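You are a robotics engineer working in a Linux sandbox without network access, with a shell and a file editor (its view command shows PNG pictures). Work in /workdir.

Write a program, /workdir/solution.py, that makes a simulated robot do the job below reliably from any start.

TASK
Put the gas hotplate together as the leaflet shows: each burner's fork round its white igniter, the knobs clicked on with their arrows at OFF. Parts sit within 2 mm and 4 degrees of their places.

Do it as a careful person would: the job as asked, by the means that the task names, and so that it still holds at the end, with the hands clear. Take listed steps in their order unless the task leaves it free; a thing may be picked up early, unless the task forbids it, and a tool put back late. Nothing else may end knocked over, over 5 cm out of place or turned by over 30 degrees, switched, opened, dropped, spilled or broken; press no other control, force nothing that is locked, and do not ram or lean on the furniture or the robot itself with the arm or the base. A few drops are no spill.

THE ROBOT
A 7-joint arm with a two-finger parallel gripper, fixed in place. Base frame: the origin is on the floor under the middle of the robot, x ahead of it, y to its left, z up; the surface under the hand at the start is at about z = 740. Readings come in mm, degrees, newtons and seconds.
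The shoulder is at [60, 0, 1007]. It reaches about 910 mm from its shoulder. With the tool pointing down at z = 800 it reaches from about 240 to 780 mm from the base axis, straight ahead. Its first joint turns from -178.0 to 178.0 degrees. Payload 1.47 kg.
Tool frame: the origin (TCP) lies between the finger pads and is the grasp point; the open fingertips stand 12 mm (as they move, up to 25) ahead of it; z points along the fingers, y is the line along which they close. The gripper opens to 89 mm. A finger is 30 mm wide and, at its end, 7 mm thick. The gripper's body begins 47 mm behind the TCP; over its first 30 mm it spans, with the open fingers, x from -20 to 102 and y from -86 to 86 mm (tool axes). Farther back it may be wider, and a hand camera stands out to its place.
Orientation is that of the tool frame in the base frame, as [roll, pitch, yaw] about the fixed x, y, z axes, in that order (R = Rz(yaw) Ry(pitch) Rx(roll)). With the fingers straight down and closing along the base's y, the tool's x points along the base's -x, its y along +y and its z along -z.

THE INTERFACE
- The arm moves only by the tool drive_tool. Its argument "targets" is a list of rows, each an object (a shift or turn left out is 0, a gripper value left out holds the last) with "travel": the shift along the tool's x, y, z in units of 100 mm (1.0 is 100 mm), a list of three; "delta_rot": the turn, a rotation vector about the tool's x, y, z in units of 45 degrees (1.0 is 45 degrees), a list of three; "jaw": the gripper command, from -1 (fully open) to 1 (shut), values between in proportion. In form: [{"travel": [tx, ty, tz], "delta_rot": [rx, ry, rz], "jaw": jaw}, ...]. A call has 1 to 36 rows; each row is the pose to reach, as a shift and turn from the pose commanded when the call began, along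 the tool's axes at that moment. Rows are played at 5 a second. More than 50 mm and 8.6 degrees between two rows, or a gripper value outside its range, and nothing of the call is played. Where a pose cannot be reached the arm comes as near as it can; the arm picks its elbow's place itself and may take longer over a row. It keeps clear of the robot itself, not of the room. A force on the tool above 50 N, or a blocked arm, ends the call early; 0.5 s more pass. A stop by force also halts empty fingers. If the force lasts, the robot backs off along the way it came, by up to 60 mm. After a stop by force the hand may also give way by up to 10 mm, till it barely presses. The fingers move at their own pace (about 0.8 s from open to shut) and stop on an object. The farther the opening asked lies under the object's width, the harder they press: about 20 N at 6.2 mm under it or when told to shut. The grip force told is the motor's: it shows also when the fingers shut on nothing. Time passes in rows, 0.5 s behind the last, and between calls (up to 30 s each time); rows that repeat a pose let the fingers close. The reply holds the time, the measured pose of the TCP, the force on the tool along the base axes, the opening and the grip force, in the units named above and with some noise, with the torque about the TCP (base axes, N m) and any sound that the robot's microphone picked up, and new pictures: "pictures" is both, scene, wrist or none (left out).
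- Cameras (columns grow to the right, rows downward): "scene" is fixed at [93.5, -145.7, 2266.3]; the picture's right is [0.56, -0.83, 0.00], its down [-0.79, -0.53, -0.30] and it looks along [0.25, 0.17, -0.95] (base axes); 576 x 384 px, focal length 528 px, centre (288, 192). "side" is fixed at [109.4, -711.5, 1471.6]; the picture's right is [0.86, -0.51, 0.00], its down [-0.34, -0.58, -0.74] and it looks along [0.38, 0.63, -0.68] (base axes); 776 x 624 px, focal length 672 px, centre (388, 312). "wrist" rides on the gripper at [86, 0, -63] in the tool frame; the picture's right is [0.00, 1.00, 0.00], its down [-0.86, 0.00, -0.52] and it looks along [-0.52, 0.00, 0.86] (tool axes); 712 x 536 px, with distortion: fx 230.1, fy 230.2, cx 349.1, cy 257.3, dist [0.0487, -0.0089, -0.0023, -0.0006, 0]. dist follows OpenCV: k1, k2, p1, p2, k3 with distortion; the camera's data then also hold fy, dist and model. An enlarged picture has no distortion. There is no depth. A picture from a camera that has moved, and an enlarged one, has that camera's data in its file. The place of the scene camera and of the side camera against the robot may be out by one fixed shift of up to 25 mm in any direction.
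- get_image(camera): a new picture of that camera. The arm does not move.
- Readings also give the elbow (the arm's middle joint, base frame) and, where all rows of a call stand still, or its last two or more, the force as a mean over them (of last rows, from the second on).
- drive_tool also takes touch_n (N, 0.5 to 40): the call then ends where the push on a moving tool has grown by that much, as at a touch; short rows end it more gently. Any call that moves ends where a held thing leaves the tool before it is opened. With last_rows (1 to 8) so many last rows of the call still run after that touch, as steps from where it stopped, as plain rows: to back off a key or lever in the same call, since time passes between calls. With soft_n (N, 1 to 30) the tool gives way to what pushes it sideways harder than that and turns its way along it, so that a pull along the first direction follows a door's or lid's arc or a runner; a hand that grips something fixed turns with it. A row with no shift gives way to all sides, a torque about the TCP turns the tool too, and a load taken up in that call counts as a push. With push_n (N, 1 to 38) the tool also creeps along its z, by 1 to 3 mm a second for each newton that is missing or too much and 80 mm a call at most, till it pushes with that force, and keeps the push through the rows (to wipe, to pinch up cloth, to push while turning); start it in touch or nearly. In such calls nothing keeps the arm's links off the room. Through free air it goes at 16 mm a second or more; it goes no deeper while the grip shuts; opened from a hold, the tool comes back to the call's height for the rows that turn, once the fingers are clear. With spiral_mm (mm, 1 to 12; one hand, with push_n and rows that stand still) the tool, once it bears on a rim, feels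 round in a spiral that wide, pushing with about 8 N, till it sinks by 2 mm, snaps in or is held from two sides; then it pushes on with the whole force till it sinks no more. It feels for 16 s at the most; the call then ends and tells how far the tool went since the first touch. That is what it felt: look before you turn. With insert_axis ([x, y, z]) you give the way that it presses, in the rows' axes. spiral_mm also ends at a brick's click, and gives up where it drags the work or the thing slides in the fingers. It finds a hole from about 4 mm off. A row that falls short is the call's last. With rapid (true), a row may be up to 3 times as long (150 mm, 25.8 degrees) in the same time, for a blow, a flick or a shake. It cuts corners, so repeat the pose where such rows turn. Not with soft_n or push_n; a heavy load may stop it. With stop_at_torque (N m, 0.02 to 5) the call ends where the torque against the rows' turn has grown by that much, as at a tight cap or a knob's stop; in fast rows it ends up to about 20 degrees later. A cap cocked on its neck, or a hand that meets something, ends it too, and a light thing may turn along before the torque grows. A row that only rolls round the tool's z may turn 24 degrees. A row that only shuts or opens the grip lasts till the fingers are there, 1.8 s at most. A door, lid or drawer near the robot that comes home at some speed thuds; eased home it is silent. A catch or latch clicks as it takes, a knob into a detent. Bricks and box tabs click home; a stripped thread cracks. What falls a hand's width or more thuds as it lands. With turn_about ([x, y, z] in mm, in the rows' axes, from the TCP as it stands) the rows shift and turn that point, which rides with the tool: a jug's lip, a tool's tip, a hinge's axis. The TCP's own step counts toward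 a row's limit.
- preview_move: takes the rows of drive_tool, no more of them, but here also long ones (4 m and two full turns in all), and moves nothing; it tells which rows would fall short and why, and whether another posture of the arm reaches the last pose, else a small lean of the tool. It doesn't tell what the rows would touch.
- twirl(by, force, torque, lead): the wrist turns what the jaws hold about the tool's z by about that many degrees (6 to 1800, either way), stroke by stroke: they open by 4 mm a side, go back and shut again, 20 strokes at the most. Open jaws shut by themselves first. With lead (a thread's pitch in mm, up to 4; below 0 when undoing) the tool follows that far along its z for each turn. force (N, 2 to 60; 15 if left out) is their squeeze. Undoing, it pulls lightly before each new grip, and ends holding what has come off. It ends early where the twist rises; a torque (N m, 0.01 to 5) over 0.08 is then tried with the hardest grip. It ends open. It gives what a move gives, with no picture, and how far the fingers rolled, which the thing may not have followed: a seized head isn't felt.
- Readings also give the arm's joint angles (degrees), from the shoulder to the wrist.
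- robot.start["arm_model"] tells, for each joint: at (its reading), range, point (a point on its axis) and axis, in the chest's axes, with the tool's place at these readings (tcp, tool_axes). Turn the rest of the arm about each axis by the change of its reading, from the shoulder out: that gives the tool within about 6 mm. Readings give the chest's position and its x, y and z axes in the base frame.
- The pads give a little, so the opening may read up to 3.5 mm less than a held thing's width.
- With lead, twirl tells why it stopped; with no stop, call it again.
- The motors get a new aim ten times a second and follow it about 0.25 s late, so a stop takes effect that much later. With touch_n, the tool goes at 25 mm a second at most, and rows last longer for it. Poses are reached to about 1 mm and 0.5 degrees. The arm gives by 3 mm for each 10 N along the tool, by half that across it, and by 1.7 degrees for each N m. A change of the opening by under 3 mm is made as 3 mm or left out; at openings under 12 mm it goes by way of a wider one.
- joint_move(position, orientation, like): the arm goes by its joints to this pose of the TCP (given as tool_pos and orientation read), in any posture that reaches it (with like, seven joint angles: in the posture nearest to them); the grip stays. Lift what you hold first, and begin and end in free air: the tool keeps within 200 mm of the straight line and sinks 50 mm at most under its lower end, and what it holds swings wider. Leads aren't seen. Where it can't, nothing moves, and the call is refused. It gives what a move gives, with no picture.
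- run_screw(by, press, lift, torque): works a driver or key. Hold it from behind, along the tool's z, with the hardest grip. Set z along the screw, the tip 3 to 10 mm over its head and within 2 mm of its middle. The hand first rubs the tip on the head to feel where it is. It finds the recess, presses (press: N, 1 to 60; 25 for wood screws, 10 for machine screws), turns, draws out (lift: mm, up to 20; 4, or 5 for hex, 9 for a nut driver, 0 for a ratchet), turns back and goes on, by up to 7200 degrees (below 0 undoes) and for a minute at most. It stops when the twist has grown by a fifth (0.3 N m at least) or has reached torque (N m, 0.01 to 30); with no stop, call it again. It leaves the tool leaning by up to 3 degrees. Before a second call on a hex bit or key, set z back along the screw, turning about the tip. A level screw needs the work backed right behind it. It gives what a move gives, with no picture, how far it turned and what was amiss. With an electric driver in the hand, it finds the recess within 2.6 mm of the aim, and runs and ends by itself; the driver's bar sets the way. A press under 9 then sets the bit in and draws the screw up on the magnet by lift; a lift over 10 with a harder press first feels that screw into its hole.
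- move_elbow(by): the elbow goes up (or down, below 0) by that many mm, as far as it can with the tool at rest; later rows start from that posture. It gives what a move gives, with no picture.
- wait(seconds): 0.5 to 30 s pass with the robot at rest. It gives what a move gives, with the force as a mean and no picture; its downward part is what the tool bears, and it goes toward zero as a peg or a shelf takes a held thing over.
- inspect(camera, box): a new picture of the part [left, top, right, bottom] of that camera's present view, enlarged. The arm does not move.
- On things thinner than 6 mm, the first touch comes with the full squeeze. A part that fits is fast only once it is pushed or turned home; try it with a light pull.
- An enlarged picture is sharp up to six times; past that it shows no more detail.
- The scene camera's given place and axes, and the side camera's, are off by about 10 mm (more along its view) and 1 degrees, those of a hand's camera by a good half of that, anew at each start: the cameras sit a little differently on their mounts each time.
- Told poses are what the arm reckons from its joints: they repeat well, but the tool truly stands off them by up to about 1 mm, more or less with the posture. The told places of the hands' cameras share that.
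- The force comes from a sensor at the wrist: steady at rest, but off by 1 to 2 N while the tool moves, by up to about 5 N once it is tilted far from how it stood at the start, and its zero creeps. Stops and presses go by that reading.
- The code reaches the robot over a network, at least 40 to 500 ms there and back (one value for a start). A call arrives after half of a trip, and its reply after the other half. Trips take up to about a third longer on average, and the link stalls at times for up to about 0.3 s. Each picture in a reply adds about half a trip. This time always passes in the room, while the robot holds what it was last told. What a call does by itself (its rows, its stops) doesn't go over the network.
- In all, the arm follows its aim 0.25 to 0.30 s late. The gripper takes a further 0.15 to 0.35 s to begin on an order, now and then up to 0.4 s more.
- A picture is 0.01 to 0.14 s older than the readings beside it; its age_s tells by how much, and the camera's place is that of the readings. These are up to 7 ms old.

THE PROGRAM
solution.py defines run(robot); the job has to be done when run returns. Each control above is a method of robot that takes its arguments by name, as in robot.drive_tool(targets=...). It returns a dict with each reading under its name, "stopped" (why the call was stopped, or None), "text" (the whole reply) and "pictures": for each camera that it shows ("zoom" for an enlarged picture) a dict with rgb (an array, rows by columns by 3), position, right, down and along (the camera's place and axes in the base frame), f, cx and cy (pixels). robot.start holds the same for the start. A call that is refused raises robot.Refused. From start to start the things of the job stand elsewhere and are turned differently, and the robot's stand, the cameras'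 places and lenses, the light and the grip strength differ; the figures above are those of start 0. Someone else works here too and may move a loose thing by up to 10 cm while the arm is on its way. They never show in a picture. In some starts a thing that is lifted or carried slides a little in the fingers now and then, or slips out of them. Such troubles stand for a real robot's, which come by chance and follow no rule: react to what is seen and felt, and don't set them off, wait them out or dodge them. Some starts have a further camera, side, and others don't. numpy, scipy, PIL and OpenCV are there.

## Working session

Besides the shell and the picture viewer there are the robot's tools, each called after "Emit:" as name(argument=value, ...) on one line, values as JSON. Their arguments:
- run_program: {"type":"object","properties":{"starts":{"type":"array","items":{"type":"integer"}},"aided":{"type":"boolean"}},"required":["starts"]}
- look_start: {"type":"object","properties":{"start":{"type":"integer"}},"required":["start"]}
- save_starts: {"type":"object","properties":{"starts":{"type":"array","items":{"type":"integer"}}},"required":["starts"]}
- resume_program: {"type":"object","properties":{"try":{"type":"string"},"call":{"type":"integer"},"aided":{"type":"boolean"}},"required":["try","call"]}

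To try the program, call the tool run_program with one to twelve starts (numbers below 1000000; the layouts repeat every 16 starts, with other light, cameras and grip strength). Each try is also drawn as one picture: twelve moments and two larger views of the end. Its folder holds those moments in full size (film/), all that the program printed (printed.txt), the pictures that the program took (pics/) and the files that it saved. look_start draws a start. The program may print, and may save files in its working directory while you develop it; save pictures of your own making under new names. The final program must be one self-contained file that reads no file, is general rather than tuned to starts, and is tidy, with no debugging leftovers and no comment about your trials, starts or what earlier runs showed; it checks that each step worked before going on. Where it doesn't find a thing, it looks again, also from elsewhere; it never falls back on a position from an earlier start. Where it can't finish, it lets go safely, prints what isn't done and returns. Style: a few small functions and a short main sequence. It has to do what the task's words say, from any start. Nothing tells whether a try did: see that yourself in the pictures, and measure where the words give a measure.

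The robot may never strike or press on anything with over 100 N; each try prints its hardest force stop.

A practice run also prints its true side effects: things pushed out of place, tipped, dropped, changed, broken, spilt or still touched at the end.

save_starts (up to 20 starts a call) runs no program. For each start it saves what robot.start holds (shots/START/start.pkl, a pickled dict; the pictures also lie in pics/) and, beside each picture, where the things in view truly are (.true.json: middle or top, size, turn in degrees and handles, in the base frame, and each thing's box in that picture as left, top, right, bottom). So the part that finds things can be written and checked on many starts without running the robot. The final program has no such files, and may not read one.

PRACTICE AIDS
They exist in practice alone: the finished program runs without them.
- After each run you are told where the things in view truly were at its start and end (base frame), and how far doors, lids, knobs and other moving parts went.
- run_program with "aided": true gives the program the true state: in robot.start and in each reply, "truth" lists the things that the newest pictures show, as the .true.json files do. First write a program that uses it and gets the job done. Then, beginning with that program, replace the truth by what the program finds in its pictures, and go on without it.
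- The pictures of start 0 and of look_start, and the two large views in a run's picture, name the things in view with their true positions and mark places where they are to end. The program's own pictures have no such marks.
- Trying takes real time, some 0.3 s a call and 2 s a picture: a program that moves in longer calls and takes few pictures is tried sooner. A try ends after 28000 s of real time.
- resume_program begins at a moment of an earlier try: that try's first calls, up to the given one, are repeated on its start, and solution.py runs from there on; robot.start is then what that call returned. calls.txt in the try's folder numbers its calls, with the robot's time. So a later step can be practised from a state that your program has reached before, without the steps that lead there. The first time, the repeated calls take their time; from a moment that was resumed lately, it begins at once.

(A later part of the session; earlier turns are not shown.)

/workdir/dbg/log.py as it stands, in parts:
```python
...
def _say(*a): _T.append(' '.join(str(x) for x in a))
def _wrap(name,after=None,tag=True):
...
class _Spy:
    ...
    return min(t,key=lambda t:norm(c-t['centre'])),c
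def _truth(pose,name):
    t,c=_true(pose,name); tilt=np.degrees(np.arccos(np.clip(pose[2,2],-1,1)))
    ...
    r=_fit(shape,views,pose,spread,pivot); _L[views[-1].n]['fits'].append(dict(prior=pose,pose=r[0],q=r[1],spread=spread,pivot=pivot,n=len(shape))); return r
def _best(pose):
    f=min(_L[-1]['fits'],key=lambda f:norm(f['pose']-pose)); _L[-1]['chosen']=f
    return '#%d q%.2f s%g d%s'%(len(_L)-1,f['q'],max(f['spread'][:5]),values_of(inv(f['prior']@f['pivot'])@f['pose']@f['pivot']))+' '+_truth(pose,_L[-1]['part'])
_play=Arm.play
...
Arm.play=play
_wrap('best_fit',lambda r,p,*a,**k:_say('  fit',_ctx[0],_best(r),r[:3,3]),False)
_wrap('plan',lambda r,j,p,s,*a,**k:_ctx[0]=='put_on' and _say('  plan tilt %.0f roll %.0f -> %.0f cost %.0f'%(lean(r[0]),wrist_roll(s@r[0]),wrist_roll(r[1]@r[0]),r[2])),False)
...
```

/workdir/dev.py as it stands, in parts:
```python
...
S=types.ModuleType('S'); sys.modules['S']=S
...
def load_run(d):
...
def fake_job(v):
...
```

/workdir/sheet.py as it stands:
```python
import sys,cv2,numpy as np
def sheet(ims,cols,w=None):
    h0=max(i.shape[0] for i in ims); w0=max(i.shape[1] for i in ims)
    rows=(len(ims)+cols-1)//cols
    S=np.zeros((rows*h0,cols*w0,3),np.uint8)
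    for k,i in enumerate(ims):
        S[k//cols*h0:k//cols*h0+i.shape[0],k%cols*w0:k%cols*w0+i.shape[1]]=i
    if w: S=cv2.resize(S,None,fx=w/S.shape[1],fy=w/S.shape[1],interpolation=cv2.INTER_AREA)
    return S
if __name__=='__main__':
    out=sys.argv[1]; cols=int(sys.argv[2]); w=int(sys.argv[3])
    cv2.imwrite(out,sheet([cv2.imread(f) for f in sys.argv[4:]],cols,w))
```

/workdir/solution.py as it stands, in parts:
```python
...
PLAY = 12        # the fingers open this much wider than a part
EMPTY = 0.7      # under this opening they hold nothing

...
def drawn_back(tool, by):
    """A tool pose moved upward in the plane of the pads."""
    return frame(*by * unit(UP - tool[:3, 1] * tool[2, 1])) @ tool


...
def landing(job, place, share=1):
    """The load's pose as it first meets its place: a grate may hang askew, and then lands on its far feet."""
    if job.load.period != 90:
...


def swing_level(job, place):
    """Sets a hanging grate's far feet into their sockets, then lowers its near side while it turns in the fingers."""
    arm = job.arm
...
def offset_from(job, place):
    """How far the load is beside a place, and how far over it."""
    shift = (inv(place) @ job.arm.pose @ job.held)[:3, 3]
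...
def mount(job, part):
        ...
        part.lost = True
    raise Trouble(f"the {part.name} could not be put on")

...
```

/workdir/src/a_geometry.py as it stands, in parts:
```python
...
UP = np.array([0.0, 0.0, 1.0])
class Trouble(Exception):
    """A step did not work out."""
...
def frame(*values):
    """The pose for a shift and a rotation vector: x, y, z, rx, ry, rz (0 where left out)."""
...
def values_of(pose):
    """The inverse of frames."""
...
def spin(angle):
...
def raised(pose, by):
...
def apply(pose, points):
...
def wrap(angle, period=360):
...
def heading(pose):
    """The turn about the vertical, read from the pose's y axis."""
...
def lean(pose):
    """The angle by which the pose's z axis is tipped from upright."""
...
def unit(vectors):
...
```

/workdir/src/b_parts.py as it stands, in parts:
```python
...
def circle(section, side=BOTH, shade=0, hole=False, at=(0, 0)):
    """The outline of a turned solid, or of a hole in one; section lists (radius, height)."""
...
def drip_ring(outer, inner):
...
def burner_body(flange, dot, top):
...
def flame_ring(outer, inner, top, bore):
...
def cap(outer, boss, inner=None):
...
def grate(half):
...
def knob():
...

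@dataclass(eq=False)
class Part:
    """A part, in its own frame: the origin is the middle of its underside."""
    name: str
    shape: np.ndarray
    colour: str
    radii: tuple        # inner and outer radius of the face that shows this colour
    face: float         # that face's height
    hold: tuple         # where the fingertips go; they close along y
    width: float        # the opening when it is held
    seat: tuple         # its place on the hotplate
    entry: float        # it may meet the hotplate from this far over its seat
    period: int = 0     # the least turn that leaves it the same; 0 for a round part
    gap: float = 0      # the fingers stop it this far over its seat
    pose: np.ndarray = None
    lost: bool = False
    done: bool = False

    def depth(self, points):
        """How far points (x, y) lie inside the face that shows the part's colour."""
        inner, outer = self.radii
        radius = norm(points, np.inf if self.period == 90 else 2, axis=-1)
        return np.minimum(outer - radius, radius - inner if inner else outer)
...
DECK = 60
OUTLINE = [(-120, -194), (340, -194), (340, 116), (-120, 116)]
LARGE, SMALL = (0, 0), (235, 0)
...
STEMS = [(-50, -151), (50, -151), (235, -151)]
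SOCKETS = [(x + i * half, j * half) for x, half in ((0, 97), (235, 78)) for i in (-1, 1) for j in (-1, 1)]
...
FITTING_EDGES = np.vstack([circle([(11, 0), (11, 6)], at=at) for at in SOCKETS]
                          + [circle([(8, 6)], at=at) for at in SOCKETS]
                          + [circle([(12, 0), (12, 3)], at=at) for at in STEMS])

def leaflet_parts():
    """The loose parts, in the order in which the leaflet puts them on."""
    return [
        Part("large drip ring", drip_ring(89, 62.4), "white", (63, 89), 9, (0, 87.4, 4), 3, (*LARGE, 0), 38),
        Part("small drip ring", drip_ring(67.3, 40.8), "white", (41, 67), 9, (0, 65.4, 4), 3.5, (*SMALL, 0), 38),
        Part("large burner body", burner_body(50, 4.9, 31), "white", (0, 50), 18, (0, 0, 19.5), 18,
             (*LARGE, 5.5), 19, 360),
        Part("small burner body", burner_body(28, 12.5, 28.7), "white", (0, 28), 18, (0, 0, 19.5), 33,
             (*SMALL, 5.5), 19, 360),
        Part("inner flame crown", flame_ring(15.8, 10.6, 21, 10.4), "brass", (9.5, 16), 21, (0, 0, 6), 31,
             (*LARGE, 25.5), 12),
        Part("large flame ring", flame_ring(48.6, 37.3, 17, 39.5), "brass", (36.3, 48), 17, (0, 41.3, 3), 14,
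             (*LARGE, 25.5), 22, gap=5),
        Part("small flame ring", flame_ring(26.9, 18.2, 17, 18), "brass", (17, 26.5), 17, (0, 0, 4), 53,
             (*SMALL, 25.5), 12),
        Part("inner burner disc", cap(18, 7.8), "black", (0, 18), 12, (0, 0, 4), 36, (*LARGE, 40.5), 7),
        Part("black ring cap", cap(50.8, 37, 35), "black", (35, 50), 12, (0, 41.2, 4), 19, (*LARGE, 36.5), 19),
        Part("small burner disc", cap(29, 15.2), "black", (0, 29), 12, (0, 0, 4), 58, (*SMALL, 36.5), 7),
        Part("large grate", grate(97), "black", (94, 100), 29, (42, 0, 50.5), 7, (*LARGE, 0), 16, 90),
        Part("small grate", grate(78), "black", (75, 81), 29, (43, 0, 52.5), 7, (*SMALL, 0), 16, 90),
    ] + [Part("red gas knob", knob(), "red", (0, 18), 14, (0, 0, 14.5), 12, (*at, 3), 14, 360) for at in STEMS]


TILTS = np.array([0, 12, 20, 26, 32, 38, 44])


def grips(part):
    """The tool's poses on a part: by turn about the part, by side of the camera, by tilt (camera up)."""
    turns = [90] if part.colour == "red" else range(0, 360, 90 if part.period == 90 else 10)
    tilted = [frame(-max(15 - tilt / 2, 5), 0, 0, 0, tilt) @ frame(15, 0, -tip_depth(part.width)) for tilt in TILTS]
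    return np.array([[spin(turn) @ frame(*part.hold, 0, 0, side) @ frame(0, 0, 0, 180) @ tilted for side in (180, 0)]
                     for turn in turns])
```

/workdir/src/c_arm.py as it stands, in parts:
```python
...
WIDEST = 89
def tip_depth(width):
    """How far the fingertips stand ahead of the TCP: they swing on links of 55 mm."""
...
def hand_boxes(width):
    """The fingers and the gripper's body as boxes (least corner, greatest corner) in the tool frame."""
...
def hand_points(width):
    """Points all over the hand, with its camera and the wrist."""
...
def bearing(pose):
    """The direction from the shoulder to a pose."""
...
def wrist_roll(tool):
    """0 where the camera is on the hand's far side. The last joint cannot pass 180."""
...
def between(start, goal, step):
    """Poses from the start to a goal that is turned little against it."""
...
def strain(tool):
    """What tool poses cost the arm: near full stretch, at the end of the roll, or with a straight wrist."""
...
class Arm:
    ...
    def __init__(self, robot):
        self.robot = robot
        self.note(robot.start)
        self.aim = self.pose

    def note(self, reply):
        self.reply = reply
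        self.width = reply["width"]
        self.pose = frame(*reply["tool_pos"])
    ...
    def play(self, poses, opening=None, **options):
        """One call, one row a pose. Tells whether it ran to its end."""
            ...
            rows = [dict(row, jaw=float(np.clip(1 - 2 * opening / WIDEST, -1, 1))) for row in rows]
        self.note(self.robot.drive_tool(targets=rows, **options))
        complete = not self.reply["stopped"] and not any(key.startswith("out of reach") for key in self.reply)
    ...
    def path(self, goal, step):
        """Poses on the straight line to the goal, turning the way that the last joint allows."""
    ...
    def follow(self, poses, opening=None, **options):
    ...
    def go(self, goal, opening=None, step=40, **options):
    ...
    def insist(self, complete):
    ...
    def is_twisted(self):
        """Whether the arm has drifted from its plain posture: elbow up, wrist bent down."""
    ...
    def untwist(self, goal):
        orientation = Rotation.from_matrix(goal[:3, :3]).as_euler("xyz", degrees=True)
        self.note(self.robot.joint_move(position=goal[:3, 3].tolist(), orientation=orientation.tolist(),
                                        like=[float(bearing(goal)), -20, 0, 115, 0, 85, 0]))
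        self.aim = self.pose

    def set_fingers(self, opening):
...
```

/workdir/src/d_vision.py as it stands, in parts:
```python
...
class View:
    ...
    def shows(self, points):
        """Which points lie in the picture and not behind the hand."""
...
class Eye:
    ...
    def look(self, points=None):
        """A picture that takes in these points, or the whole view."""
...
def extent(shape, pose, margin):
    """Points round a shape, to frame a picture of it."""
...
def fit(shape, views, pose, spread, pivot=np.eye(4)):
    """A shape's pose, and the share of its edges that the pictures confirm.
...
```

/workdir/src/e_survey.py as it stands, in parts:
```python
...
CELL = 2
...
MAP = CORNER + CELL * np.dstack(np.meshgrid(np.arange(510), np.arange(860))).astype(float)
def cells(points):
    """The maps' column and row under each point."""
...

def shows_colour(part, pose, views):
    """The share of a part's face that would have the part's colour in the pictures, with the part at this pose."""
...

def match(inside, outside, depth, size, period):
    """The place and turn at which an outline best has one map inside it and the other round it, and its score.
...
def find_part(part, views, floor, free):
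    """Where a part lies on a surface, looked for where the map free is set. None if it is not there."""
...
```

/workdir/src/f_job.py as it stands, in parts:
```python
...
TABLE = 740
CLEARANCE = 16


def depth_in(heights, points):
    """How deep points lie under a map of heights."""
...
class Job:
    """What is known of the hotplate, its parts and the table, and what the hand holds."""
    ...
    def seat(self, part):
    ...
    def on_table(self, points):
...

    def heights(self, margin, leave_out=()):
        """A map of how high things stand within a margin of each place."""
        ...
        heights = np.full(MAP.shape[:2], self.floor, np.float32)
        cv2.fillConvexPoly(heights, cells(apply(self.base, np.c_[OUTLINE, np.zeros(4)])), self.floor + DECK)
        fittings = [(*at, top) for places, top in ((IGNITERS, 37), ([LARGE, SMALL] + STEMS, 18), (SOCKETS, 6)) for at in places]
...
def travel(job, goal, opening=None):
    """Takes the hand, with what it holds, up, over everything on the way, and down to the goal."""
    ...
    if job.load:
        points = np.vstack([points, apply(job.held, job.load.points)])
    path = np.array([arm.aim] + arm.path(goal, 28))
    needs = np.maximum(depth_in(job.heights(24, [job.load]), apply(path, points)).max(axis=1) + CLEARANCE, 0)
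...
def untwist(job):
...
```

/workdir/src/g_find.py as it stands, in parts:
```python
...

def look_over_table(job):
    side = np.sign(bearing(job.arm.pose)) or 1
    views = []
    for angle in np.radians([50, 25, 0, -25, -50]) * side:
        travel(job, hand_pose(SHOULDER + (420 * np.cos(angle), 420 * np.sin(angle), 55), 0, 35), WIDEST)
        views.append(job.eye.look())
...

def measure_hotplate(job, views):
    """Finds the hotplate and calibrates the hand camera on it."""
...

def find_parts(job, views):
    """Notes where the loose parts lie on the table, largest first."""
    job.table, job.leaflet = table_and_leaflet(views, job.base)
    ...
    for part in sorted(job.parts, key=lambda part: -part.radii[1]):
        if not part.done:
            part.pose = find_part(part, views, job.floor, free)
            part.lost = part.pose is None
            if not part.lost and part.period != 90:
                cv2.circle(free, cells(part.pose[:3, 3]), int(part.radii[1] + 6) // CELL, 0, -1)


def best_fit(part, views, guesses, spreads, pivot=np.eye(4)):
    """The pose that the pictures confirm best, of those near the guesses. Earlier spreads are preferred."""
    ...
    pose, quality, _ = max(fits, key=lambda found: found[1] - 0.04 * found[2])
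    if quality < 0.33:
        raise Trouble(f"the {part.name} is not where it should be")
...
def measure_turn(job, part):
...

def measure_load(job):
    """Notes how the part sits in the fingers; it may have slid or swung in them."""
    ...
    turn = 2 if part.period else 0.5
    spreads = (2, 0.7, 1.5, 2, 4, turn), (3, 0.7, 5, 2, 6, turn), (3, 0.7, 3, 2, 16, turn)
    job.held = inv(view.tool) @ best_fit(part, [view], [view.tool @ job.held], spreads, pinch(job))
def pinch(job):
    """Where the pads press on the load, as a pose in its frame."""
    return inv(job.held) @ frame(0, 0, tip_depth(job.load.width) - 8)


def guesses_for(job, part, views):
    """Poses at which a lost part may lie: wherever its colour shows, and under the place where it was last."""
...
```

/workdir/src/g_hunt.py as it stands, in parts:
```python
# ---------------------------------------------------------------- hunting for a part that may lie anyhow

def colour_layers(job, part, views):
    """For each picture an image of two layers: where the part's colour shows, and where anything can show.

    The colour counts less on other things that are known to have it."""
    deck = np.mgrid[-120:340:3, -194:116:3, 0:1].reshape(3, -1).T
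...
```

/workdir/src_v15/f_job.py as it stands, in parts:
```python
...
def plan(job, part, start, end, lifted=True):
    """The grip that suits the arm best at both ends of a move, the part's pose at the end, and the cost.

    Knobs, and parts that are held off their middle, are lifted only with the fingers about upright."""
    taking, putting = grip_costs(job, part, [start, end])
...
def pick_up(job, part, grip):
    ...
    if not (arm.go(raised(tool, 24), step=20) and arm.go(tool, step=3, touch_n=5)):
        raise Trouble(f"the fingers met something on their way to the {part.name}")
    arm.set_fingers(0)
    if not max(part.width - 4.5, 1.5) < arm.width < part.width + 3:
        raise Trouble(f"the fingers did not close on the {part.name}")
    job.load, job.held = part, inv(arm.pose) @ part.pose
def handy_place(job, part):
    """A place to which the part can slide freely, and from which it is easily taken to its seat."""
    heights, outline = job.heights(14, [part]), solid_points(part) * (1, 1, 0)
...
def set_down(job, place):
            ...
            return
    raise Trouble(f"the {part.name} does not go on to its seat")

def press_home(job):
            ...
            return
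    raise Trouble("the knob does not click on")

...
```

```bash
cd /workdir && cat t26.out t30.out t30.err; cp -r src src_v18 && python - <<'E'
s=open('src/b_parts.py').read()
old=s[s.index("@dataclass(eq=False)"):s.index("    def depth(self")]
new='''@dataclass(eq=False)
class Part:
    """A part, in its own frame: the origin is the middle of its underside."""
    name: str
    shape: np.ndarray
    colour: str
    radii: tuple        # inner and outer radius of the face that shows this colour
    face: float         # that face's height
    hold: tuple         # where the fingertips go; they close along y
    width: float        # the opening when it is held there
    waist: tuple        # a place (x, y, z) that can be gripped whichever way up it lies, and the opening there
    seat: tuple         # its place on the hotplate
    entry: float        # it may meet the hotplate from this far over its seat
    period: int = 0     # the least turn that leaves it the same; 0 for a round part
    gap: float = 0      # the fingers stop it this far over its seat
    pose: np.ndarray = None
    lost: bool = False
    clicked: bool = False
    done: bool = False
    steps: int = 0      # how often it has been looked for or handled

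'''
s=s.replace(old,new)
old=s[s.index("def leaflet_parts"):]
new='''def leaflet_parts():
    """The loose parts, in the order in which the leaflet puts them on."""
    return [
        Part("large drip ring", drip_ring(89, 62.4), "white", (63, 89), 9,
             (0, 87.4, 4), 3, (0, 74.8, 4, 28), (*LARGE, 0), 38),
        Part("small drip ring", drip_ring(67.3, 40.8), "white", (41, 67), 9,
             (0, 65.4, 4), 3.5, (0, 52.6, 4, 29), (*SMALL, 0), 38),
        Part("large burner body", burner_body(50, 4.9, 31), "white", (0, 50), 18,
             (0, 0, 19.5), 18, (0, 0, 3, 27), (*LARGE, 5.5), 19, 360),
        Part("small burner body", burner_body(28, 12.5, 28.7), "white", (0, 28), 18,
             (0, 0, 19.5), 33, (0, 0, 3, 27), (*SMALL, 5.5), 19, 360),
        Part("inner flame crown", flame_ring(15.8, 10.6, 21, 10.4), "brass", (9.5, 16), 21,
             (0, 0, 6), 31, (0, 0, 10, 31), (*LARGE, 25.5), 12),
        Part("large flame ring", flame_ring(48.6, 37.3, 17, 39.5), "brass", (36.3, 48), 17,
             (0, 41.3, 3), 14, (0, 41.3, 7, 15), (*LARGE, 25.5), 22, gap=5),
        Part("small flame ring", flame_ring(26.9, 18.2, 17, 18), "brass", (17, 26.5), 17,
             (0, 0, 4), 53, (0, 0, 8, 53), (*SMALL, 25.5), 12),
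        Part("inner burner disc", cap(18, 7.8), "black", (0, 18), 12,
             (0, 0, 4), 36, (0, 0, 8, 36), (*LARGE, 40.5), 7),
        Part("black ring cap", cap(50.8, 37, 35), "black", (35, 50), 12,
             (0, 41.2, 7), 19, (0, 41.2, 8, 20), (*LARGE, 36.5), 19),
        Part("small burner disc", cap(29, 15.2), "black", (0, 29), 12,
             (0, 0, 4), 58, (0, 0, 8, 58), (*SMALL, 36.5), 7),
        Part("large grate", grate(97), "black", (94, 100), 29,
             (42, 0, 50.5), 7, (42, 0, 59, 7), (*LARGE, 0), 16, 90),
        Part("small grate", grate(78), "black", (75, 81), 29,
             (43, 0, 52.5), 7, (42, 0, 59, 7), (*SMALL, 0), 16, 90),
    ] + [Part("red gas knob", knob(), "red", (0, 18), 14,
              (0, 0, 14.5), 12, (0, 0, 7, 36), (*at, 3), 14, 360) for at in STEMS]


TILTS = np.array([0, 12, 20, 26, 32, 38, 44])


def grips(part):
    """The tool's poses on a part's hold: by turn about the part, by side of the camera, by tilt (camera up)."""
    turns = [90] if part.colour == "red" else range(0, 360, 90 if part.period == 90 else 10)
    tilted = [frame(-max(15 - tilt / 2, 5), 0, 0, 0, tilt) @ frame(15, 0, -tip_depth(part.width)) for tilt in TILTS]
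    return np.array([[spin(turn) @ frame(*part.hold, 0, 0, side) @ frame(0, 0, 0, 180) @ tilted for side in (180, 0)]
                     for turn in turns])


def waist_grips(part, bite):
    """The tool's poses on a part's waist, from every side; the fingertips go so far beyond it."""
    *place, width = part.waist
    pitched = np.array([frame(0, 0, 0, 0, pitch) for pitch in range(0, 360, 10)]) @ frame(0, 0, bite - tip_depth(width))
    return np.vstack([spin(turn) @ frame(*place, 0, 0, side) @ pitched
                      for turn in range(0, 360, 90 if part.period == 90 else 15) for side in (180, 0)])


'''
s=s.replace(old,new)
open('src/b_parts.py','w').write(s)

s=open('src/c_arm.py').read()
s=s.replace('''        self.robot = robot
        self.note(robot.start)
        self.aim = self.pose

    def note(self, reply):
        self.reply = reply
''','''        self.robot, self.heard = robot, ""
        self.note(robot.start)
        self.aim = self.pose

    def command(self, control, **arguments):
        try:
            self.note(control(**arguments))
        except self.robot.Refused as refusal:
            raise Trouble(f"the robot refused a move: {refusal}") from refusal

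    def note(self, reply):
        self.reply = reply
        self.heard += reply.get("heard", "")
''')
s=s.replace("self.note(self.robot.drive_tool(targets=rows, **options))","self.command(self.robot.drive_tool, targets=rows, **options)")
s=s.replace('''        self.note(self.robot.joint_move(position=goal[:3, 3].tolist(), orientation=orientation.tolist(),
                                        like=[float(bearing(goal)), -20, 0, 115, 0, 85, 0]))
''','''        self.command(self.robot.joint_move, position=goal[:3, 3].tolist(), orientation=orientation.tolist(),
                     like=[float(bearing(goal)), -20, 0, 115, 0, 85, 0])
''')
open('src/c_arm.py','w').write(s)

s=open('src/e_survey.py').read()
s=s.replace(s[s.index("def shows_colour"):s.index("def match(")],"")
open('src/e_survey.py','w').write(s)

s=open('src/f_job.py').read()
s=s.replace('''CLEARANCE = 16
''','''CLEARANCE = 16
SAG = 0.13      # a load may droop by this share of its distance from the fingers
''')
s=s.replace('''        points = np.vstack([points, apply(job.held, job.load.points)])
''','''        load = apply(job.held, job.load.points)
        points = np.vstack([points, load + SAG * norm(load[:, :2], axis=1, keepdims=True) * UP])
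''')
s=s.replace('''    def heights(self, margin''','''    def hotplate_cells(self):
        return cells(apply(self.base, np.c_[OUTLINE, np.zeros(4)]))

    def heights(self, margin''').replace("cv2.fillConvexPoly(heights, cells(apply(self.base, np.c_[OUTLINE, np.zeros(4)])), self.floor + DECK)","cv2.fillConvexPoly(heights, self.hotplate_cells(), self.floor + DECK)")
open('src/f_job.py','w').write(s)

s=open('src/g_find.py').read()
s=s[:s.index("def guesses_for")]
s=s.replace('''def look_over_table(job):
    side = np.sign(bearing(job.arm.pose)) or 1
    views = []
    for angle in np.radians([50, 25, 0, -25, -50]) * side:
''','''def look_over_table(job, offset):
    side = np.sign(bearing(job.arm.pose)) or 1
    views = []
    for angle in np.radians(np.array([50, 25, 0, -25, -50]) * side + offset):
''')
s=s.replace('''def measure_hotplate(job, views):''','''def look_round(job, spot, reach, distance):
    """Pictures from three sides of all that lies within reach of a spot."""
    corners = spot + reach * np.array([(x, y, 0) for x in (-1, 1) for y in (-1, 1)])
    return look_at(job, spot, corners, distance, [-65, 0, 65] if wrist_roll(job.arm.aim) < 0 else [65, 0, -65])


def measure_hotplate(job, views):''')
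s=s.replace('''def find_parts(job, views):
    """Notes where the loose parts lie on the table, largest first."""''','''def check_hotplate(job):
    """Measures the hotplate again. If it has been shifted, so has all that sits on it."""
    middle = frame(*np.mean(SOCKETS + STEMS, axis=0))
    views = look_round(job, (job.base @ middle)[:3, 3], 260, 190)
    base, quality = max((fit(FITTING_EDGES, views, job.base, (size, size, 0, 0, 0, size / 4), middle) for size in (3, 14)),
                        key=lambda found: found[1])
    if quality > 0.3 and norm(apply(base - job.base, np.c_[SOCKETS, np.zeros(8)]), axis=1).max() > 1.5:
        for part in job.parts:
            if part.done:
                part.pose = base @ inv(job.base) @ part.pose
        job.base = base


def find_parts(job, views):
    """Notes where the loose parts lie on the table, largest first."""''')
s=s.replace('''        if not part.done:
            part.pose = find_part(part, views, job.floor, free)
            part.lost = part.pose is None
            if not part.lost and part.period != 90:
                cv2.circle(free, cells(part.pose[:3, 3]), int(part.radii[1] + 6) // CELL, 0, -1)
''','''        part.pose = find_part(part, views, job.floor, free)
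        part.lost = part.pose is None
        if not part.lost and part.period != 90:
            cv2.circle(free, cells(part.pose[:3, 3]), int(part.radii[1] + 6) // CELL, 0, -1)
''')
s=s.replace("tip_depth(job.load.width) - 8)","tip_depth(job.arm.width) - 8)")
s=s.replace('''def measure_load(job):''','''def measure_seated(job, part, view):
    """Notes the true pose of a part that should be on its seat."""
    turn = 2 * bool(part.period)
    part.pose = best_fit(part, [view], [part.pose], [(1.5, 1.5, 1.5, 2, 2, turn), (4, 4, 2.5, 6, 6, 2 * turn)], least=0.42)


def measure_load(job):''')
s=s.replace("def best_fit(part, views, guesses, spreads, pivot=np.eye(4)):","def best_fit(part, views, guesses, spreads, pivot=np.eye(4), least=0.33):").replace("if quality < 0.33:","if quality < least:")
open('src/g_find.py','w').write(s)

s=open('src/g_hunt.py').read()
s=s.rstrip()+'''


def likely_spots(job, part, views, where):
    """Up to three places, well apart, at which a part may lie."""
    spots = []
    for spot in (hunt(job, part, views, where)[0] @ part.middle)[:, :3, 3]:
        if all(norm(spot - other) > part.radii[1] / 2 + 25 for other in spots):
            spots.append(spot)
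    return spots[:3]


def find_again(job, part):
    """Looks for a part round the place where it was last, then all over the table, and measures it however it lies."""
    where, reach = cv2.fillConvexPoly(job.table.copy(), job.hotplate_cells(), 1) > 0, part.radii[1]
    best, rating = None, 0
    for nearby in (True, False)[part.pose is None:]:
        if nearby:
            views = look_round(job, np.r_[part.pose[:2, 3], job.floor + DECK / 2], reach + 170, 210)
        else:
            views = look_over_table(job, job.random.uniform(-12, 12))
        for spot in likely_spots(job, part, views, where):
            found = identify(job, part, look_round(job, spot, reach + 25, 125), norm(MAP - spot[:2], axis=-1) < reach + 50)
            best, rating = max((best, rating), found, key=lambda found: found[1])
            if rating > SURE:
                break
        if rating > LIKELY:
            part.pose, part.lost = best, False
            return
    raise Trouble(f"the {part.name} is not to be seen")


'''
s=s.replace('''may lie anyhow

''','''may lie anyhow

LIKELY, SURE = 0.33, 0.55       # ratings of a find


''',1)
open('src/g_hunt.py','w').write(s)
E
cat > src/h_handle.py <<'E'
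# ---------------------------------------------------------------- handling the parts

PLAY = 10        # the fingers open this much wider than a part
EMPTY = 0.7      # under this opening they hold nothing


def grip_costs(job, part, tools, width, leave_out):
    """How awkward tool poses are for taking or leaving a part. Each mishap adds some chance to the choice."""
    spots = apply(tools, hand_points(width + PLAY))
    clash = sum(weight * np.clip(depth_in(job.heights(margin, leave_out), spots) + 2, 0, 10).sum(axis=-1)
                for margin, weight in ((4, 1), (12, 0.1)))
    chance = job.random.uniform(0, 3 * max(part.steps - 3, 0), clash.shape)
    return strain(tools) + strain(raised(tools, 70)) + clash + 0.03 * abs(wrist_roll(tools)) + chance


def plan(job, part, start, end, lifted=True):
    """The grip that suits the arm best at both ends of a move, the part's pose at the end, and the cost.

    Knobs, and parts that are held off their middle, are lifted only with the fingers about upright."""
    options = grips(part)
    stack = [other for other in job.parts if other.done and other.seat[:2] == part.seat[:2]]
    taking = grip_costs(job, part, start @ options, part.width, [part])
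    putting = grip_costs(job, part, end @ options, part.width, stack + [part])
    total = taking[:, None] + putting + 0.7 * TILTS
    if lifted and (any(part.hold[:2]) or part.colour == "red"):
        total += TILTS ** 2 / (2 if part.period == 90 else 6)
    if part.period == 360 or not lifted:
        total[~np.eye(len(taking), dtype=bool)] = np.inf
    first, last, side, tilt = np.unravel_index(total.argmin(), total.shape)
    grip, end_grip = options[[first, last], side, tilt]
    return grip, end @ end_grip @ inv(grip), total.min()


def drawn_back(tool, by):
    """A tool pose moved upward in the plane of the pads."""
    return frame(*by * unit(UP - tool[:3, 1] * tool[2, 1])) @ tool


def pick_up(job, part, grip, width):
    arm, turn = job.arm, 3 * bool(part.period)
    travel(job, drawn_back(part.pose @ grip, 60), width + PLAY)
    measure(job, part, (3, 3, 0.5, 0, 0, turn), (12, 12, 0.5, 0, 0, 3 * turn))
    tool = part.pose @ grip
    if not (arm.go(drawn_back(tool, 24), step=20) and arm.go(tool, step=3, touch_n=5)):
        raise Trouble(f"the fingers met something on their way to the {part.name}")
    arm.set_fingers(0)
    if not max(width - 4.5, EMPTY) < arm.width < width + 4:
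        raise Trouble(f"the fingers did not close on the {part.name}")
    job.load, job.held, arm.heard = part, inv(arm.pose) @ part.pose, ""


def lift_clear(job):
    """Lifts a wide load, watching how it sags, until all of it hangs free."""
    heights = job.heights(6, [job.load])
    for _ in range(4):
        job.arm.insist(job.arm.go(raised(job.arm.aim, 45), step=10))
        measure_load(job)
        if depth_in(heights, apply(job.arm.pose @ job.held, job.load.points)).max() < -8:
            return


def let_go(job):
    """Opens the fingers and draws them clear: upward, or backward from a part that will topple towards them."""
    arm = job.arm
    opening, clear = max(arm.width + 7, 14), drawn_back(arm.aim, 60)
    if job.load:
        job.load.pose = arm.pose @ job.held
        if lean(job.load.pose) > 30 and arm.width > EMPTY and job.load.period != 90:
            opening, clear = WIDEST, arm.aim @ frame(0, 0, -90)
    job.load = None
    arm.set_fingers(opening)
    arm.follow(between(arm.aim, clear, 12) + [clear] * 2)


def free_place(job):
    """The tool's pose for leaving the load on a free spot of the table, as nearly upright as the hand allows."""
    part, count = job.load, 3000
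    room = cv2.distanceTransform(np.uint8(job.table & (job.heights(0, [part]) < job.floor + 1)), cv2.DIST_L2, 3) * CELL
    odds = np.minimum(np.float64(room), part.radii[1] + 50).ravel() ** 4
    spots = job.random.choice(len(odds), count, p=odds / odds.sum())
    middles = np.insert(MAP.reshape(-1, 2)[spots], 2, job.floor, axis=1)
    rolls, tilts = job.random.uniform((-130, -20), (130, 85), (count, 2)).T
    tools = np.array(list(map(hand_pose, middles, rolls, tilts)))
    tools[:, :3, 3] += middles - (tools @ job.held @ part.middle)[:, :3, 3]
    load, hand = apply(tools @ job.held, part.points[::5]), apply(tools, hand_points(WIDEST))
    lifts = np.maximum(depth_in(job.heights(6, [part]), load).max(axis=1), depth_in(job.heights(20, [part]), hand).max(axis=1) + 2)
    tools[:, 2, 3] += lifts
    drops = load[..., 2].min(axis=1) + lifts - job.floor
    cramp = np.maximum(part.radii[1] + 60 - room.ravel()[spots], 0)
    return tools[np.argmin(lean(tools @ job.held) + drops + cramp / 2 + strain(tools) + strain(raised(tools, 120)))]


def put_down(job):
    """Puts what is still in the fingers on the table, and lets go."""
    arm = job.arm
    if job.load and arm.width > EMPTY:
        with suppress(Trouble):
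            travel(job, raised(free_place(job), CLEARANCE))
        if arm.width > EMPTY:
            arm.go(raised(arm.aim, -200), step=3, touch_n=4)
    let_go(job)


def turning_grip(job, part):
    """The grip on a part's waist from which the hand can best turn it upright."""
    width, tilts = part.waist[3], np.radians(range(-20, 80, 5))
    choices = []
    for bite in (3, 6, 9):
        options = waist_grips(part, bite)
        options = options[lean(part.pose @ options) > 115]
        inside = apply(inv(options), part.points)
        fouling = sum(np.all((inside > low) & (inside < high), axis=-1).sum(axis=1) for low, high in hand_boxes(width + PLAY / 2))
        upright = np.max(options[:, 2, :3] @ [np.sin(tilts), 0 * tilts, -np.cos(tilts)], axis=1)
        costs = grip_costs(job, part, part.pose @ options, width, [part]) + 10 * fouling + np.degrees(np.arccos(upright)) - 3 * bite
        choices.append((costs.min(), options[costs.argmin()]))
    return min(choices, key=lambda choice: choice[0])[1]


def set_aside(job, part):
    """Takes a part, however it lies, and lays it on the table with its top up, or nearer to that."""
    if lean(part.pose) < 50 and (part.radii[1] > 60 or plan(job, part, part.pose, job.seat(part))[2] < AWKWARD):
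        pick_up(job, part, plan(job, part, part.pose, job.seat(part))[0], part.width)
    else:
        pick_up(job, part, turning_grip(job, part), part.waist[3])
    if part.radii[1] > 60:
        lift_clear(job)
    put_down(job)
    part.lost = True


def handy_place(job, part):
    """A place to which the part can slide freely, and from which it is easily taken to its seat."""
    heights, outline = job.heights(14, [part]), part.points * (1, 1, 0)
    shifts = [(0, 0)] + [way * np.array([np.cos(angle), np.sin(angle)]) for way in (40, 80, 120, 160, 200)
                         for angle in np.radians(bearing(part.pose) + 180 + np.array([-40, -20, 0, 20, 40]))]
    places = []
    for shift in shifts:
        swept = apply(np.array([frame(*share * np.array(shift)) for share in np.linspace(0.2, 1, 6)]) @ part.pose, outline)
        if not any(shift) or (depth_in(heights, swept).max() < 4 and job.on_table(swept)):
            places += [frame(*shift) @ part.pose @ spin(turn) for turn in ((0, 90) if part.colour == "red" else (0,))]
    return min(places, key=lambda place: plan(job, part, place, job.seat(part))[2] + 0.1 * norm(place[:2, 3] - part.pose[:2, 3]))


def make_handy(job, part):
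    """Slides a part nearer, or turns it, if the arm cannot well take it to its seat as it lies on the table."""
    if part.pose[2, 3] > job.floor + 4 or lean(part.pose) > 4 or plan(job, part, part.pose, job.seat(part))[2] < 70:
        return
    place = handy_place(job, part)
    if not np.allclose(place, part.pose):
        grip, place, _ = plan(job, part, part.pose, place, lifted=False)
        pick_up(job, part, grip, part.width)
        job.arm.follow(job.arm.path(raised(place, 1) @ inv(job.held), 10))
        let_go(job)
        measure(job, part, (4, 4, 0.5, 0, 0, 4 * bool(part.period)))


def landing(job, place, share=1):
    """The load's pose as it first meets its place: a grate may hang askew, and then lands on its far feet."""
    if job.load.period != 90:
        return place
    pose, side = job.arm.pose @ job.held, np.round(unit(pinch(job)[:2, 3]))
    sag = np.degrees(np.arcsin(pose[2, :2] @ side))
    feet = frame(*-side * (job.load.radii[1] + 1), 4)
    return place @ feet @ frame(0, 0, 0, *share * sag * np.cross([*side, 0], UP)) @ inv(feet)


def swing_level(job, place):
    """Sets a hanging grate's far feet into their sockets, then lowers its near side while it turns in the fingers."""
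    arm, shares = job.arm, np.linspace(1, 0, 16)
    poses = np.array([landing(job, place, share) for share in shares])
    spots = (poses @ pinch(job))[:, :3, 3]
    tool = poses[0] @ inv(job.held)
    arm.go(raised(tool, -2), step=2, touch_n=3)
    slack = np.clip(arm.aim[2, 3] - tool[2, 3], 0, 3)
    tools = np.array([frame(*spot - spots[0] + share * slack * UP) @ tool for spot, share in zip(spots, shares)])
    arm.follow(tools, touch_n=18)
    reached = norm(tools[:, :3, 3] - arm.pose[:3, 3], axis=1).argmin()
    job.held = inv(tools[reached]) @ poses[reached]


def offset_from(job, place):
    """How far the load is beside a place, and how far over it."""
    shift = (inv(place) @ job.arm.pose @ job.held)[:3, 3]
    return norm(shift[:2]), shift[2] - job.load.gap


def lower_on_to(job, place):
    """Lowers the load from over its place, by touch. Tells whether it has come to bear there."""
    arm = job.arm
    arm.insist(arm.go(raised(landing(job, place), job.load.entry + 2) @ inv(job.held), step=10))
    if lean(landing(job, place)) > 2.5:
        swing_level(job, place)
        if lean(landing(job, place)) > 5:
            return False
    touched = not arm.go(raised(place, -4) @ inv(job.held), step=2, touch_n=4) and "asked" in (arm.reply["stopped"] or "")
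    if touched and offset_from(job, place)[1] > 4:
        arm.play([arm.aim] * 2, push_n=6, spiral_mm=3, insert_axis=(-UP @ arm.aim[:3, :3]).tolist())
    if arm.width < EMPTY:
        raise Trouble(f"the {job.load.name} slipped out")
    return max(offset_from(job, place)) < 4 or "snap" in arm.heard


def carry_to(job, place):
    part, part.clicked = job.load, False
    for attempt in range(3):
        if part.radii[1] > 60 and (attempt == 0 or part.period == 90):
            lift_clear(job)
        travel(job, raised(landing(job, place), part.entry + 16) @ inv(job.held))
        measure_load(job)
        if lower_on_to(job, place):
            return
    raise Trouble(f"the {part.name} does not go on to its seat")


def press_home(job):
    arm = job.arm
    for force in (30, 40):
        arm.go(raised(arm.aim, -24), step=2, touch_n=force)
        job.load.clicked |= "snap" in arm.heard
        if job.load.clicked:
            return
    raise Trouble("the knob does not click on")


E
sed -i 's/^EMPTY = 0.7      # under this opening they hold nothing/&\nAWKWARD = 150    # the cost of a grip that is better not tried/' src/h_handle.py
cat > src/i_main.py <<'E'
# ---------------------------------------------------------------- the job

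MOST_STEPS = 16


def nearest_seat(job, part):
    """The part's seat, turned as nearly like the part as its shape allows."""
    turn = heading(inv(job.seat(part)) @ part.pose)
    return job.seat(part) @ spin(turn - wrap(turn, part.period) if part.period else turn)


def is_within(job, part, shift, turn):
    """Whether a part lies level on its seat, within this shift and turn."""
    error = values_of(inv(nearest_seat(job, part)) @ part.pose)
    return norm(error[:2]) < shift and abs(error[2]) < 2.5 and norm(error[3:5]) < 3 and abs(error[5]) < turn


def is_seated(job, part):
    if part.colour == "red":
        return part.clicked and is_within(job, part, 3, 3)
    return is_within(job, part, 1.6 if part.steps < 8 else 2, 3)


def is_covered(job, part):
    return np.mean(depth_in(job.heights(2, [part]), apply(part.pose, part.face_points)) > 2) > 0.3


def review(job):
    """Looks whether the parts that show on the hotplate are still on their seats."""
    for part in sorted(job.parts, key=lambda part: part.seat[1::-1]):
        if part.done and not is_covered(job, part):
            view, = look_at(job, np.r_[part.seat[:2], DECK / 2, 1] @ job.base[:3].T, extent(part.shape, part.pose, 16), 130, [0])
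            try:
                measure_seated(job, part, view)
            except Trouble:
                part.lost = True
            part.done = not part.lost and is_seated(job, part)


def in_the_way(job, part):
    """The later parts that lie over a part's seat."""
    later = [other for other in job.parts[job.parts.index(part) + 1:] if other.pose is not None]
    return [other for other in later if other.pose[2, 3] > job.floor + DECK / 2
            and norm((other.pose - job.seat(part))[:2, 3]) < max(other.radii[1], part.radii[1])]


def put_on(job, part):
    """Takes a part to its seat, or shifts it there if it is nearly there; then measures where it has come to rest."""
    nearly = is_within(job, part, 4, 12)
    if not nearly:
        make_handy(job, part)
    grip, place, _ = plan(job, part, part.pose, nearest_seat(job, part) if nearly else job.seat(part), lifted=not nearly)
    pick_up(job, part, grip, part.width)
    if nearly:
        job.arm.go(place @ inv(job.held), step=1, touch_n=8)
    else:
        carry_to(job, place)
    if part.colour == "red":
        press_home(job)
    let_go(job)
    part.pose = place
    measure_seated(job, part, job.eye.look(extent(part.shape, place, 16)))


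def lies_badly(job, part):
    """Whether a part has fallen so that its usual hold cannot be taken."""
    small = part.radii[1] < 60
    return lean(part.pose) > 50 or (small and part.steps > 1 and plan(job, part, part.pose, job.seat(part))[2] > AWKWARD)


def advance(job, part, blocks):
    """One step with a part: finding it, taking it out of the way, turning it upright or putting it on."""
    if job.arm.is_twisted():
        untwist(job)
    if part.lost:
        check_hotplate(job)
        find_again(job, part)
        review(job)
    elif blocks or (lies_badly(job, part) and not is_within(job, part, 4, 12)):
        set_aside(job, part)
    else:
        if part.period == 360 and part.steps == 1:
            measure_turn(job, part)
        put_on(job, part)
    part.done = not part.lost and is_seated(job, part)


def assemble(job, parts):
    """Works on the first of these parts that is not on its seat, until there is none."""
    while part := next((part for part in parts if not part.done), None):
        blockers = [] if part.lost or is_within(job, part, 4, 12) else in_the_way(job, part)
        part = [part, *blockers][-1]
        part.steps, part.done = part.steps + 1, False
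        if part.steps > MOST_STEPS:
            raise Trouble(f"the {part.name} could not be put on")
        try:
            advance(job, part, bool(blockers))
        except Trouble as trouble:
            print(f"Trying again: {trouble}")
            part.lost = True
            put_down(job)
        if all(part.done for part in parts):
            review(job)


def survey(job):
    for offset in (0, 12, -12):
        with suppress(Trouble):
            views = look_over_table(job, offset)
            measure_hotplate(job, views)
            return find_parts(job, views)
    raise Trouble("the hotplate was not found")


def run(robot):
    job = Job(robot)
    try:
        survey(job)
        assemble(job, job.parts[:10])       # the burners are checked before the grates cover them
        assemble(job, job.parts)
        print("The hotplate is put together.")
    except Trouble as trouble:
        print(f"Stopped: {trouble}. Not in place:", ", ".join(part.name for part in job.parts if not part.done))
    with suppress(Trouble):
        travel(job, raised(job.arm.aim, 60), WIDEST)
E
```

```text
cat: t30.out: No such file or directory
```

```bash
cd /workdir && python - <<'E'
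s=open('src/h_handle.py').read()
old=s[s.index("def set_aside"):s.index("    if part.radii[1] > 60:\n        lift_clear(job)\n    put_down")]
new='''def lies_badly(job, part):
    """Whether a part lies so that its usual hold cannot well be taken."""
    cost = grip_costs(job, part, part.pose @ grips(part), part.width, [part]).min()
    return lean(part.pose) > 50 or (part.radii[1] < 60 and cost > 120)


def set_aside(job, part):
    """Takes a part, however it lies, and lays it on the table with its top up, or nearer to that."""
    if lies_badly(job, part):
        pick_up(job, part, turning_grip(job, part), part.waist[3])
    else:
        pick_up(job, part, plan(job, part, part.pose, job.seat(part))[0], part.width)
'''
s=s.replace(old,new).replace("AWKWARD = 150    # the cost of a grip that is better not tried\n","")
s=s.replace('''    load, hand = apply(tools @ job.held, part.points[::5]), apply(tools, hand_points(WIDEST))
''','''    hand = np.vstack([hand_points(WIDEST), hand_points(WIDEST)[-125:] - 90 * UP])
    load, hand = apply(tools @ job.held, part.points[::5]), apply(tools, hand)
''')
open('src/h_handle.py','w').write(s)
s=open('src/g_find.py').read()
s=s.replace("(3, 0.7, 5, 2, 6, turn)","(3, 0.7, 5, 6, 6, turn)")
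open('src/g_find.py','w').write(s)
s=open('src/i_main.py').read()
s=s.replace("np.r_[part.seat[:2], DECK / 2, 1] @ job.base[:3].T","(part.pose @ part.middle)[:3, 3]")
s=s.replace("< max(other.radii[1], part.radii[1])]","< other.radii[1] + part.radii[1]]")
old=s[s.index("def lies_badly"):s.index("def survey")]
new='''def advance(job, part, blocks):
    """One step with a part: finding it, taking it out of the way, turning it upright or putting it on."""
    if job.arm.is_twisted():
        untwist(job)
    if part.period == 360 and part.steps == 1 and not part.lost:
        measure_turn(job, part)
    if part.lost:
        check_hotplate(job)
        find_again(job, part)
        review(job)
    elif blocks or (lies_badly(job, part) and not is_within(job, part, 4, 12)):
        set_aside(job, part)
    else:
        put_on(job, part)
    part.done = not part.lost and is_seated(job, part)


def assemble(job, parts):
    """Works on the first of these parts that is not on its seat, until there is none."""
    while part := next((part for part in parts if not part.done), None):
        blockers = in_the_way(job, part)
        part = [part, *blockers][-1]
        part.steps, part.done = part.steps + 1, False
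        if part.steps > MOST_STEPS:
            raise Trouble(f"the {part.name} could not be put on")
        try:
            advance(job, part, bool(blockers))
            if all(part.done for part in parts):
                review(job)
        except Trouble as trouble:
            print(f"Trying again: {trouble}")
            part.lost, part.done = True, False
            put_down(job)


'''
s=s.replace(old,new)
s=s.replace('''    """The later parts that lie over a part's seat."""
''','''    """The later parts that have to come off before a part can be brought on to its seat."""
    if part.lost or (is_within(job, part, 4, 12) and not lies_badly(job, part)):
        return []
''')
s=s.replace("        travel(job, raised(job.arm.aim, 60), WIDEST)\n","        put_down(job)\n")
open('src/i_main.py','w').write(s)

s=open('dbg/log.py').read()
s=s[:s.index("_wrap('best_fit'")]+'''_wrap('best_fit',lambda r,p,*a,**k:_say('  fit',_ctx[0],p.name if _ctx[0]=='review' else '',_best(r,p.name),r[:3,3]),False)
_wrap('plan',lambda r,j,p,s,*a,**k:_ctx[0]=='put_on' and _say('  plan tilt %.0f roll %.0f -> %.0f cost %.0f'%(180-lean(r[0]),wrist_roll(s@r[0]),wrist_roll(r[1]@r[0]),r[2]),k or ''),False)
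_wrap('handy_place',lambda r,j,p:_say('  handy',r[:2,3]-p.pose[:2,3],'%.0f'%wrap(heading(r)-heading(p.pose))))
_wrap('carry_to',lambda r,j,p,*a:_say('  down',values_of(inv(p)@j.arm.pose@j.held)))
_wrap('put_on',lambda r,j,p:_say('  seated',is_seated(j,p),values_of(inv(nearest_seat(j,p))@p.pose)))
_wrap('untwist',lambda r,j:_say('  untwist',np.round(j.arm.reply['joint angles']),j.arm.reply['stopped']))
_wrap('identify',lambda r,j,p,*a:_say('  cand #%d'%(len(_L)-1),r[0][:3,3],'r %.2f'%r[1],_truth(r[0],p.name)))
_wrap('find_again',lambda r,j,p:_say('  REFOUND #%d'%(len(_L)-1),p.pose[:3,3],_truth(p.pose,p.name)))
_wrap('measure_hotplate',lambda r,j,*a:_say('base',values_of(j.base),values_of(inv(j.eye.told_mount)@j.eye.mount)))
_wrap('check_hotplate',lambda r,j:_say('  hotplate',values_of(j.base),[('%.2f'%f['q'],values_of(inv(f['prior']@f['pivot'])@f['pose']@f['pivot'])[[0,1,5]]) for f in _L[-1]['fits']]))
_wrap('review',lambda r,j:_say('  REVIEW open:',[p.name for p in j.parts[:max([k for k,p in enumerate(j.parts) if p.steps])+1] if not p.done]))
_wrap('turning_grip',lambda r,j,p:_say('  TURN grip tool lean %.0f roll %.0f'%(180-lean(p.pose@r),wrist_roll(p.pose@r))))
_wrap('free_place',lambda r,j:_say('  ASIDE',r[:3,3],'tool %.0f roll %.0f part lean %.0f drop %.0f'%(180-lean(r),wrist_roll(r),lean(r@j.held),apply(r@j.held,j.load.points)[:,2].min()-j.floor)))
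_wrap('find_parts',lambda r,j,*a:_say('found',[None if p.pose is None else p.pose[:2,3].round().astype(int).tolist() for p in j.parts]))
for _n in('travel','pick_up','let_go','press_home','look_over_table','make_handy','measure','measure_turn','measure_load','swing_level','put_down','lift_clear','set_aside'): _wrap(_n)
_advance=advance
def advance(j,p,b):
    if _J[2:]!=[j.parts.index(p)]: _say('==',p.name)
    _J[:]=[j,p.name,j.parts.index(p)]; return _advance(j,p,b)
_run=run
def run(robot):
    try: _run(_Spy(robot))
    except Exception: print(traceback.format_exc()); _say(traceback.format_exc())
    pickle.dump(_L,open('log.pkl','wb')); open('log.txt','w').write('\\n'.join(_T)+'\\n')
'''
s=s.replace("def _best(pose):","def _best(pose,name):").replace("_truth(pose,_L[-1]['part'])","_truth(pose,name)")
open('dbg/log.py','w').write(s)
E
cat t26.out t30.out t30.err; ps aux | grep t[23][06] | head
```

```text
(no output)
```

```bash
cd /workdir && export OMP_NUM_THREADS=1 OPENBLAS_NUM_THREADS=1 && cat > t31.py <<'E'
# regression of the first survey
from dev import *
from multiprocessing import Pool
cv2.setNumThreads(1)
def one(d):
    V=load_run(d[5:]); j=fake_job(V[11]); j.parts=leaflet_parts(); sc=[]
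    m=S.match
    def spy(*a):
        r=m(*a); sc.append(r[0]); return r
    S.match=spy; find_parts(j,V[:5]); S.match=m
    T=[t for v in V[:5] for t in v.log['truth'] or []]
    if not T: return d+' no truth'
    e=[min(norm(p.pose[:2,3]-t['centre'][:2]) for t in T if t['name']==p.name) if p.pose is not None else 999 for p in j.parts]
    return '%s worst %.0f %s least score %.2f'%(d,max(e),j.parts[np.argmax(e)].name,min(sc))
if __name__=='__main__':
    with Pool(2) as p: print('\n'.join(p.map(one,sorted(sum([glob.glob(f'runs/{r}_*') for r in sys.argv[1:]],[])))))
E
cat > t32.py <<'E'
from t23 import *
def one(i):
    c=C[i]; V=load_run(c['run']); views=[V[k] for k in c['wide']]; base=views[0].base; middle=frame(*np.mean(SOCKETS+STEMS,axis=0))
    n=np.mean([v.shows(apply(base,FITTING_EDGES[:,0])).mean() for v in views])
    if n<.6: return
    out=[]
    for size,off in ((3,frame()),(14,frame()),(14,frame(12,-14,0,0,0,3))):
        b,q=fit(FITTING_EDGES,views,base@middle@off@inv(middle),(size,size,0,0,0,size/4),middle)
        out.append('q %.2f d %.1f'%(q,norm(apply(b-base,np.c_[SOCKETS,np.zeros(8)]),axis=1).max()))
    return '%d %s %s seen %.2f '%(i,c['run'],c['truth']['name'],n)+' | '.join(out)
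if __name__=='__main__':
    with Pool(2) as p: print('\n'.join(filter(None,p.map(one,range(len(C)),chunksize=6))))
E
sleep 500; cat t26.out t30.out t30.err
```

```text
ok  18 large drip ring tilt 4 | d 1.1 lean 4 yaw 0 r 0.43 | [(175, 0.73, 211), (4, 0.43, 234)] 8s
ok  19 small drip ring tilt 4 | d 1.5 lean 3 yaw 0 r 0.54 | [(176, 0.83, 235), (3, 0.54, 294)] 9s
BAD 24 small flame ring tilt 15 | d 1.3 lean 25 yaw 0 r 0.57 | [(25, 0.57, 454), (154, 0.51, 182)] 7s
ok  27 small burner disc tilt 74 | d 0.9 lean 75 yaw 0 r 0.42 | [(75, 0.42, 57), (105, 0.36, 36)] 6s
ok  33 large drip ring tilt 0 | d 2.5 lean 2 yaw 0 r 0.45 | [(179, 0.89, 256), (2, 0.45, 261)] 8s
ok  34 large drip ring tilt 0 | d 1.3 lean 0 yaw 0 r 0.49 | [(179, 0.92, 262), (0, 0.49, 317)] 8s
ok  35 small drip ring tilt 0 | d 1.9 lean 0 yaw 0 r 0.41 | [(178, 0.56, 218), (0, 0.41, 376)] 8s
ok  54 small drip ring tilt 5 | d 1.7 lean 4 yaw 0 r 0.56 | [(175, 0.84, 230), (4, 0.56, 313)] 9s
BAD 76 large grate tilt 0 | d 61.1 lean 0 yaw 1 r 0.85 | [(0, 0.85, 408), (168, 0.09, -84)] 10s
71 73
```

```bash
cd /workdir && export OMP_NUM_THREADS=1 OPENBLAS_NUM_THREADS=1 && while pgrep -f t30.py >/dev/null; do sleep 5; done; cat t30.out t30.err
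```

```text
0.47 17 red gas knob small burner body [255. -93. 745.] 65
0.42 12 large grate black ring cap [527.  59. 811.] 8
0.31 33 large drip ring inner burner disc [563. 413. 782.] 132
0.26 11 large grate large flame ring [669. 110. 759.] 180
0.26 34 large drip ring small burner body [448. 285. 778.] 136
0.26 40 large flame ring small burner body [596.  70. 837.] 79
0.26 68 red gas knob red gas knob [318.  47. 801.] 0
0.26 80 large flame ring inner burner disc [593.  54. 770.] 57
0.25 1 small drip ring inner burner disc [ 360. -242.  807.] 142
0.25 14 small grate small burner disc [ 457. -121.  867.] 178
0.24 18 large drip ring small burner body [479. 221. 823.] 53
0.24 67 red gas knob red gas knob [ 368. -122.  801.] 0
0.23 6 large flame ring small burner disc [578. 115. 784.] 126
0.22 2 large burner body small burner body [642. 235. 768.] 38
138
```

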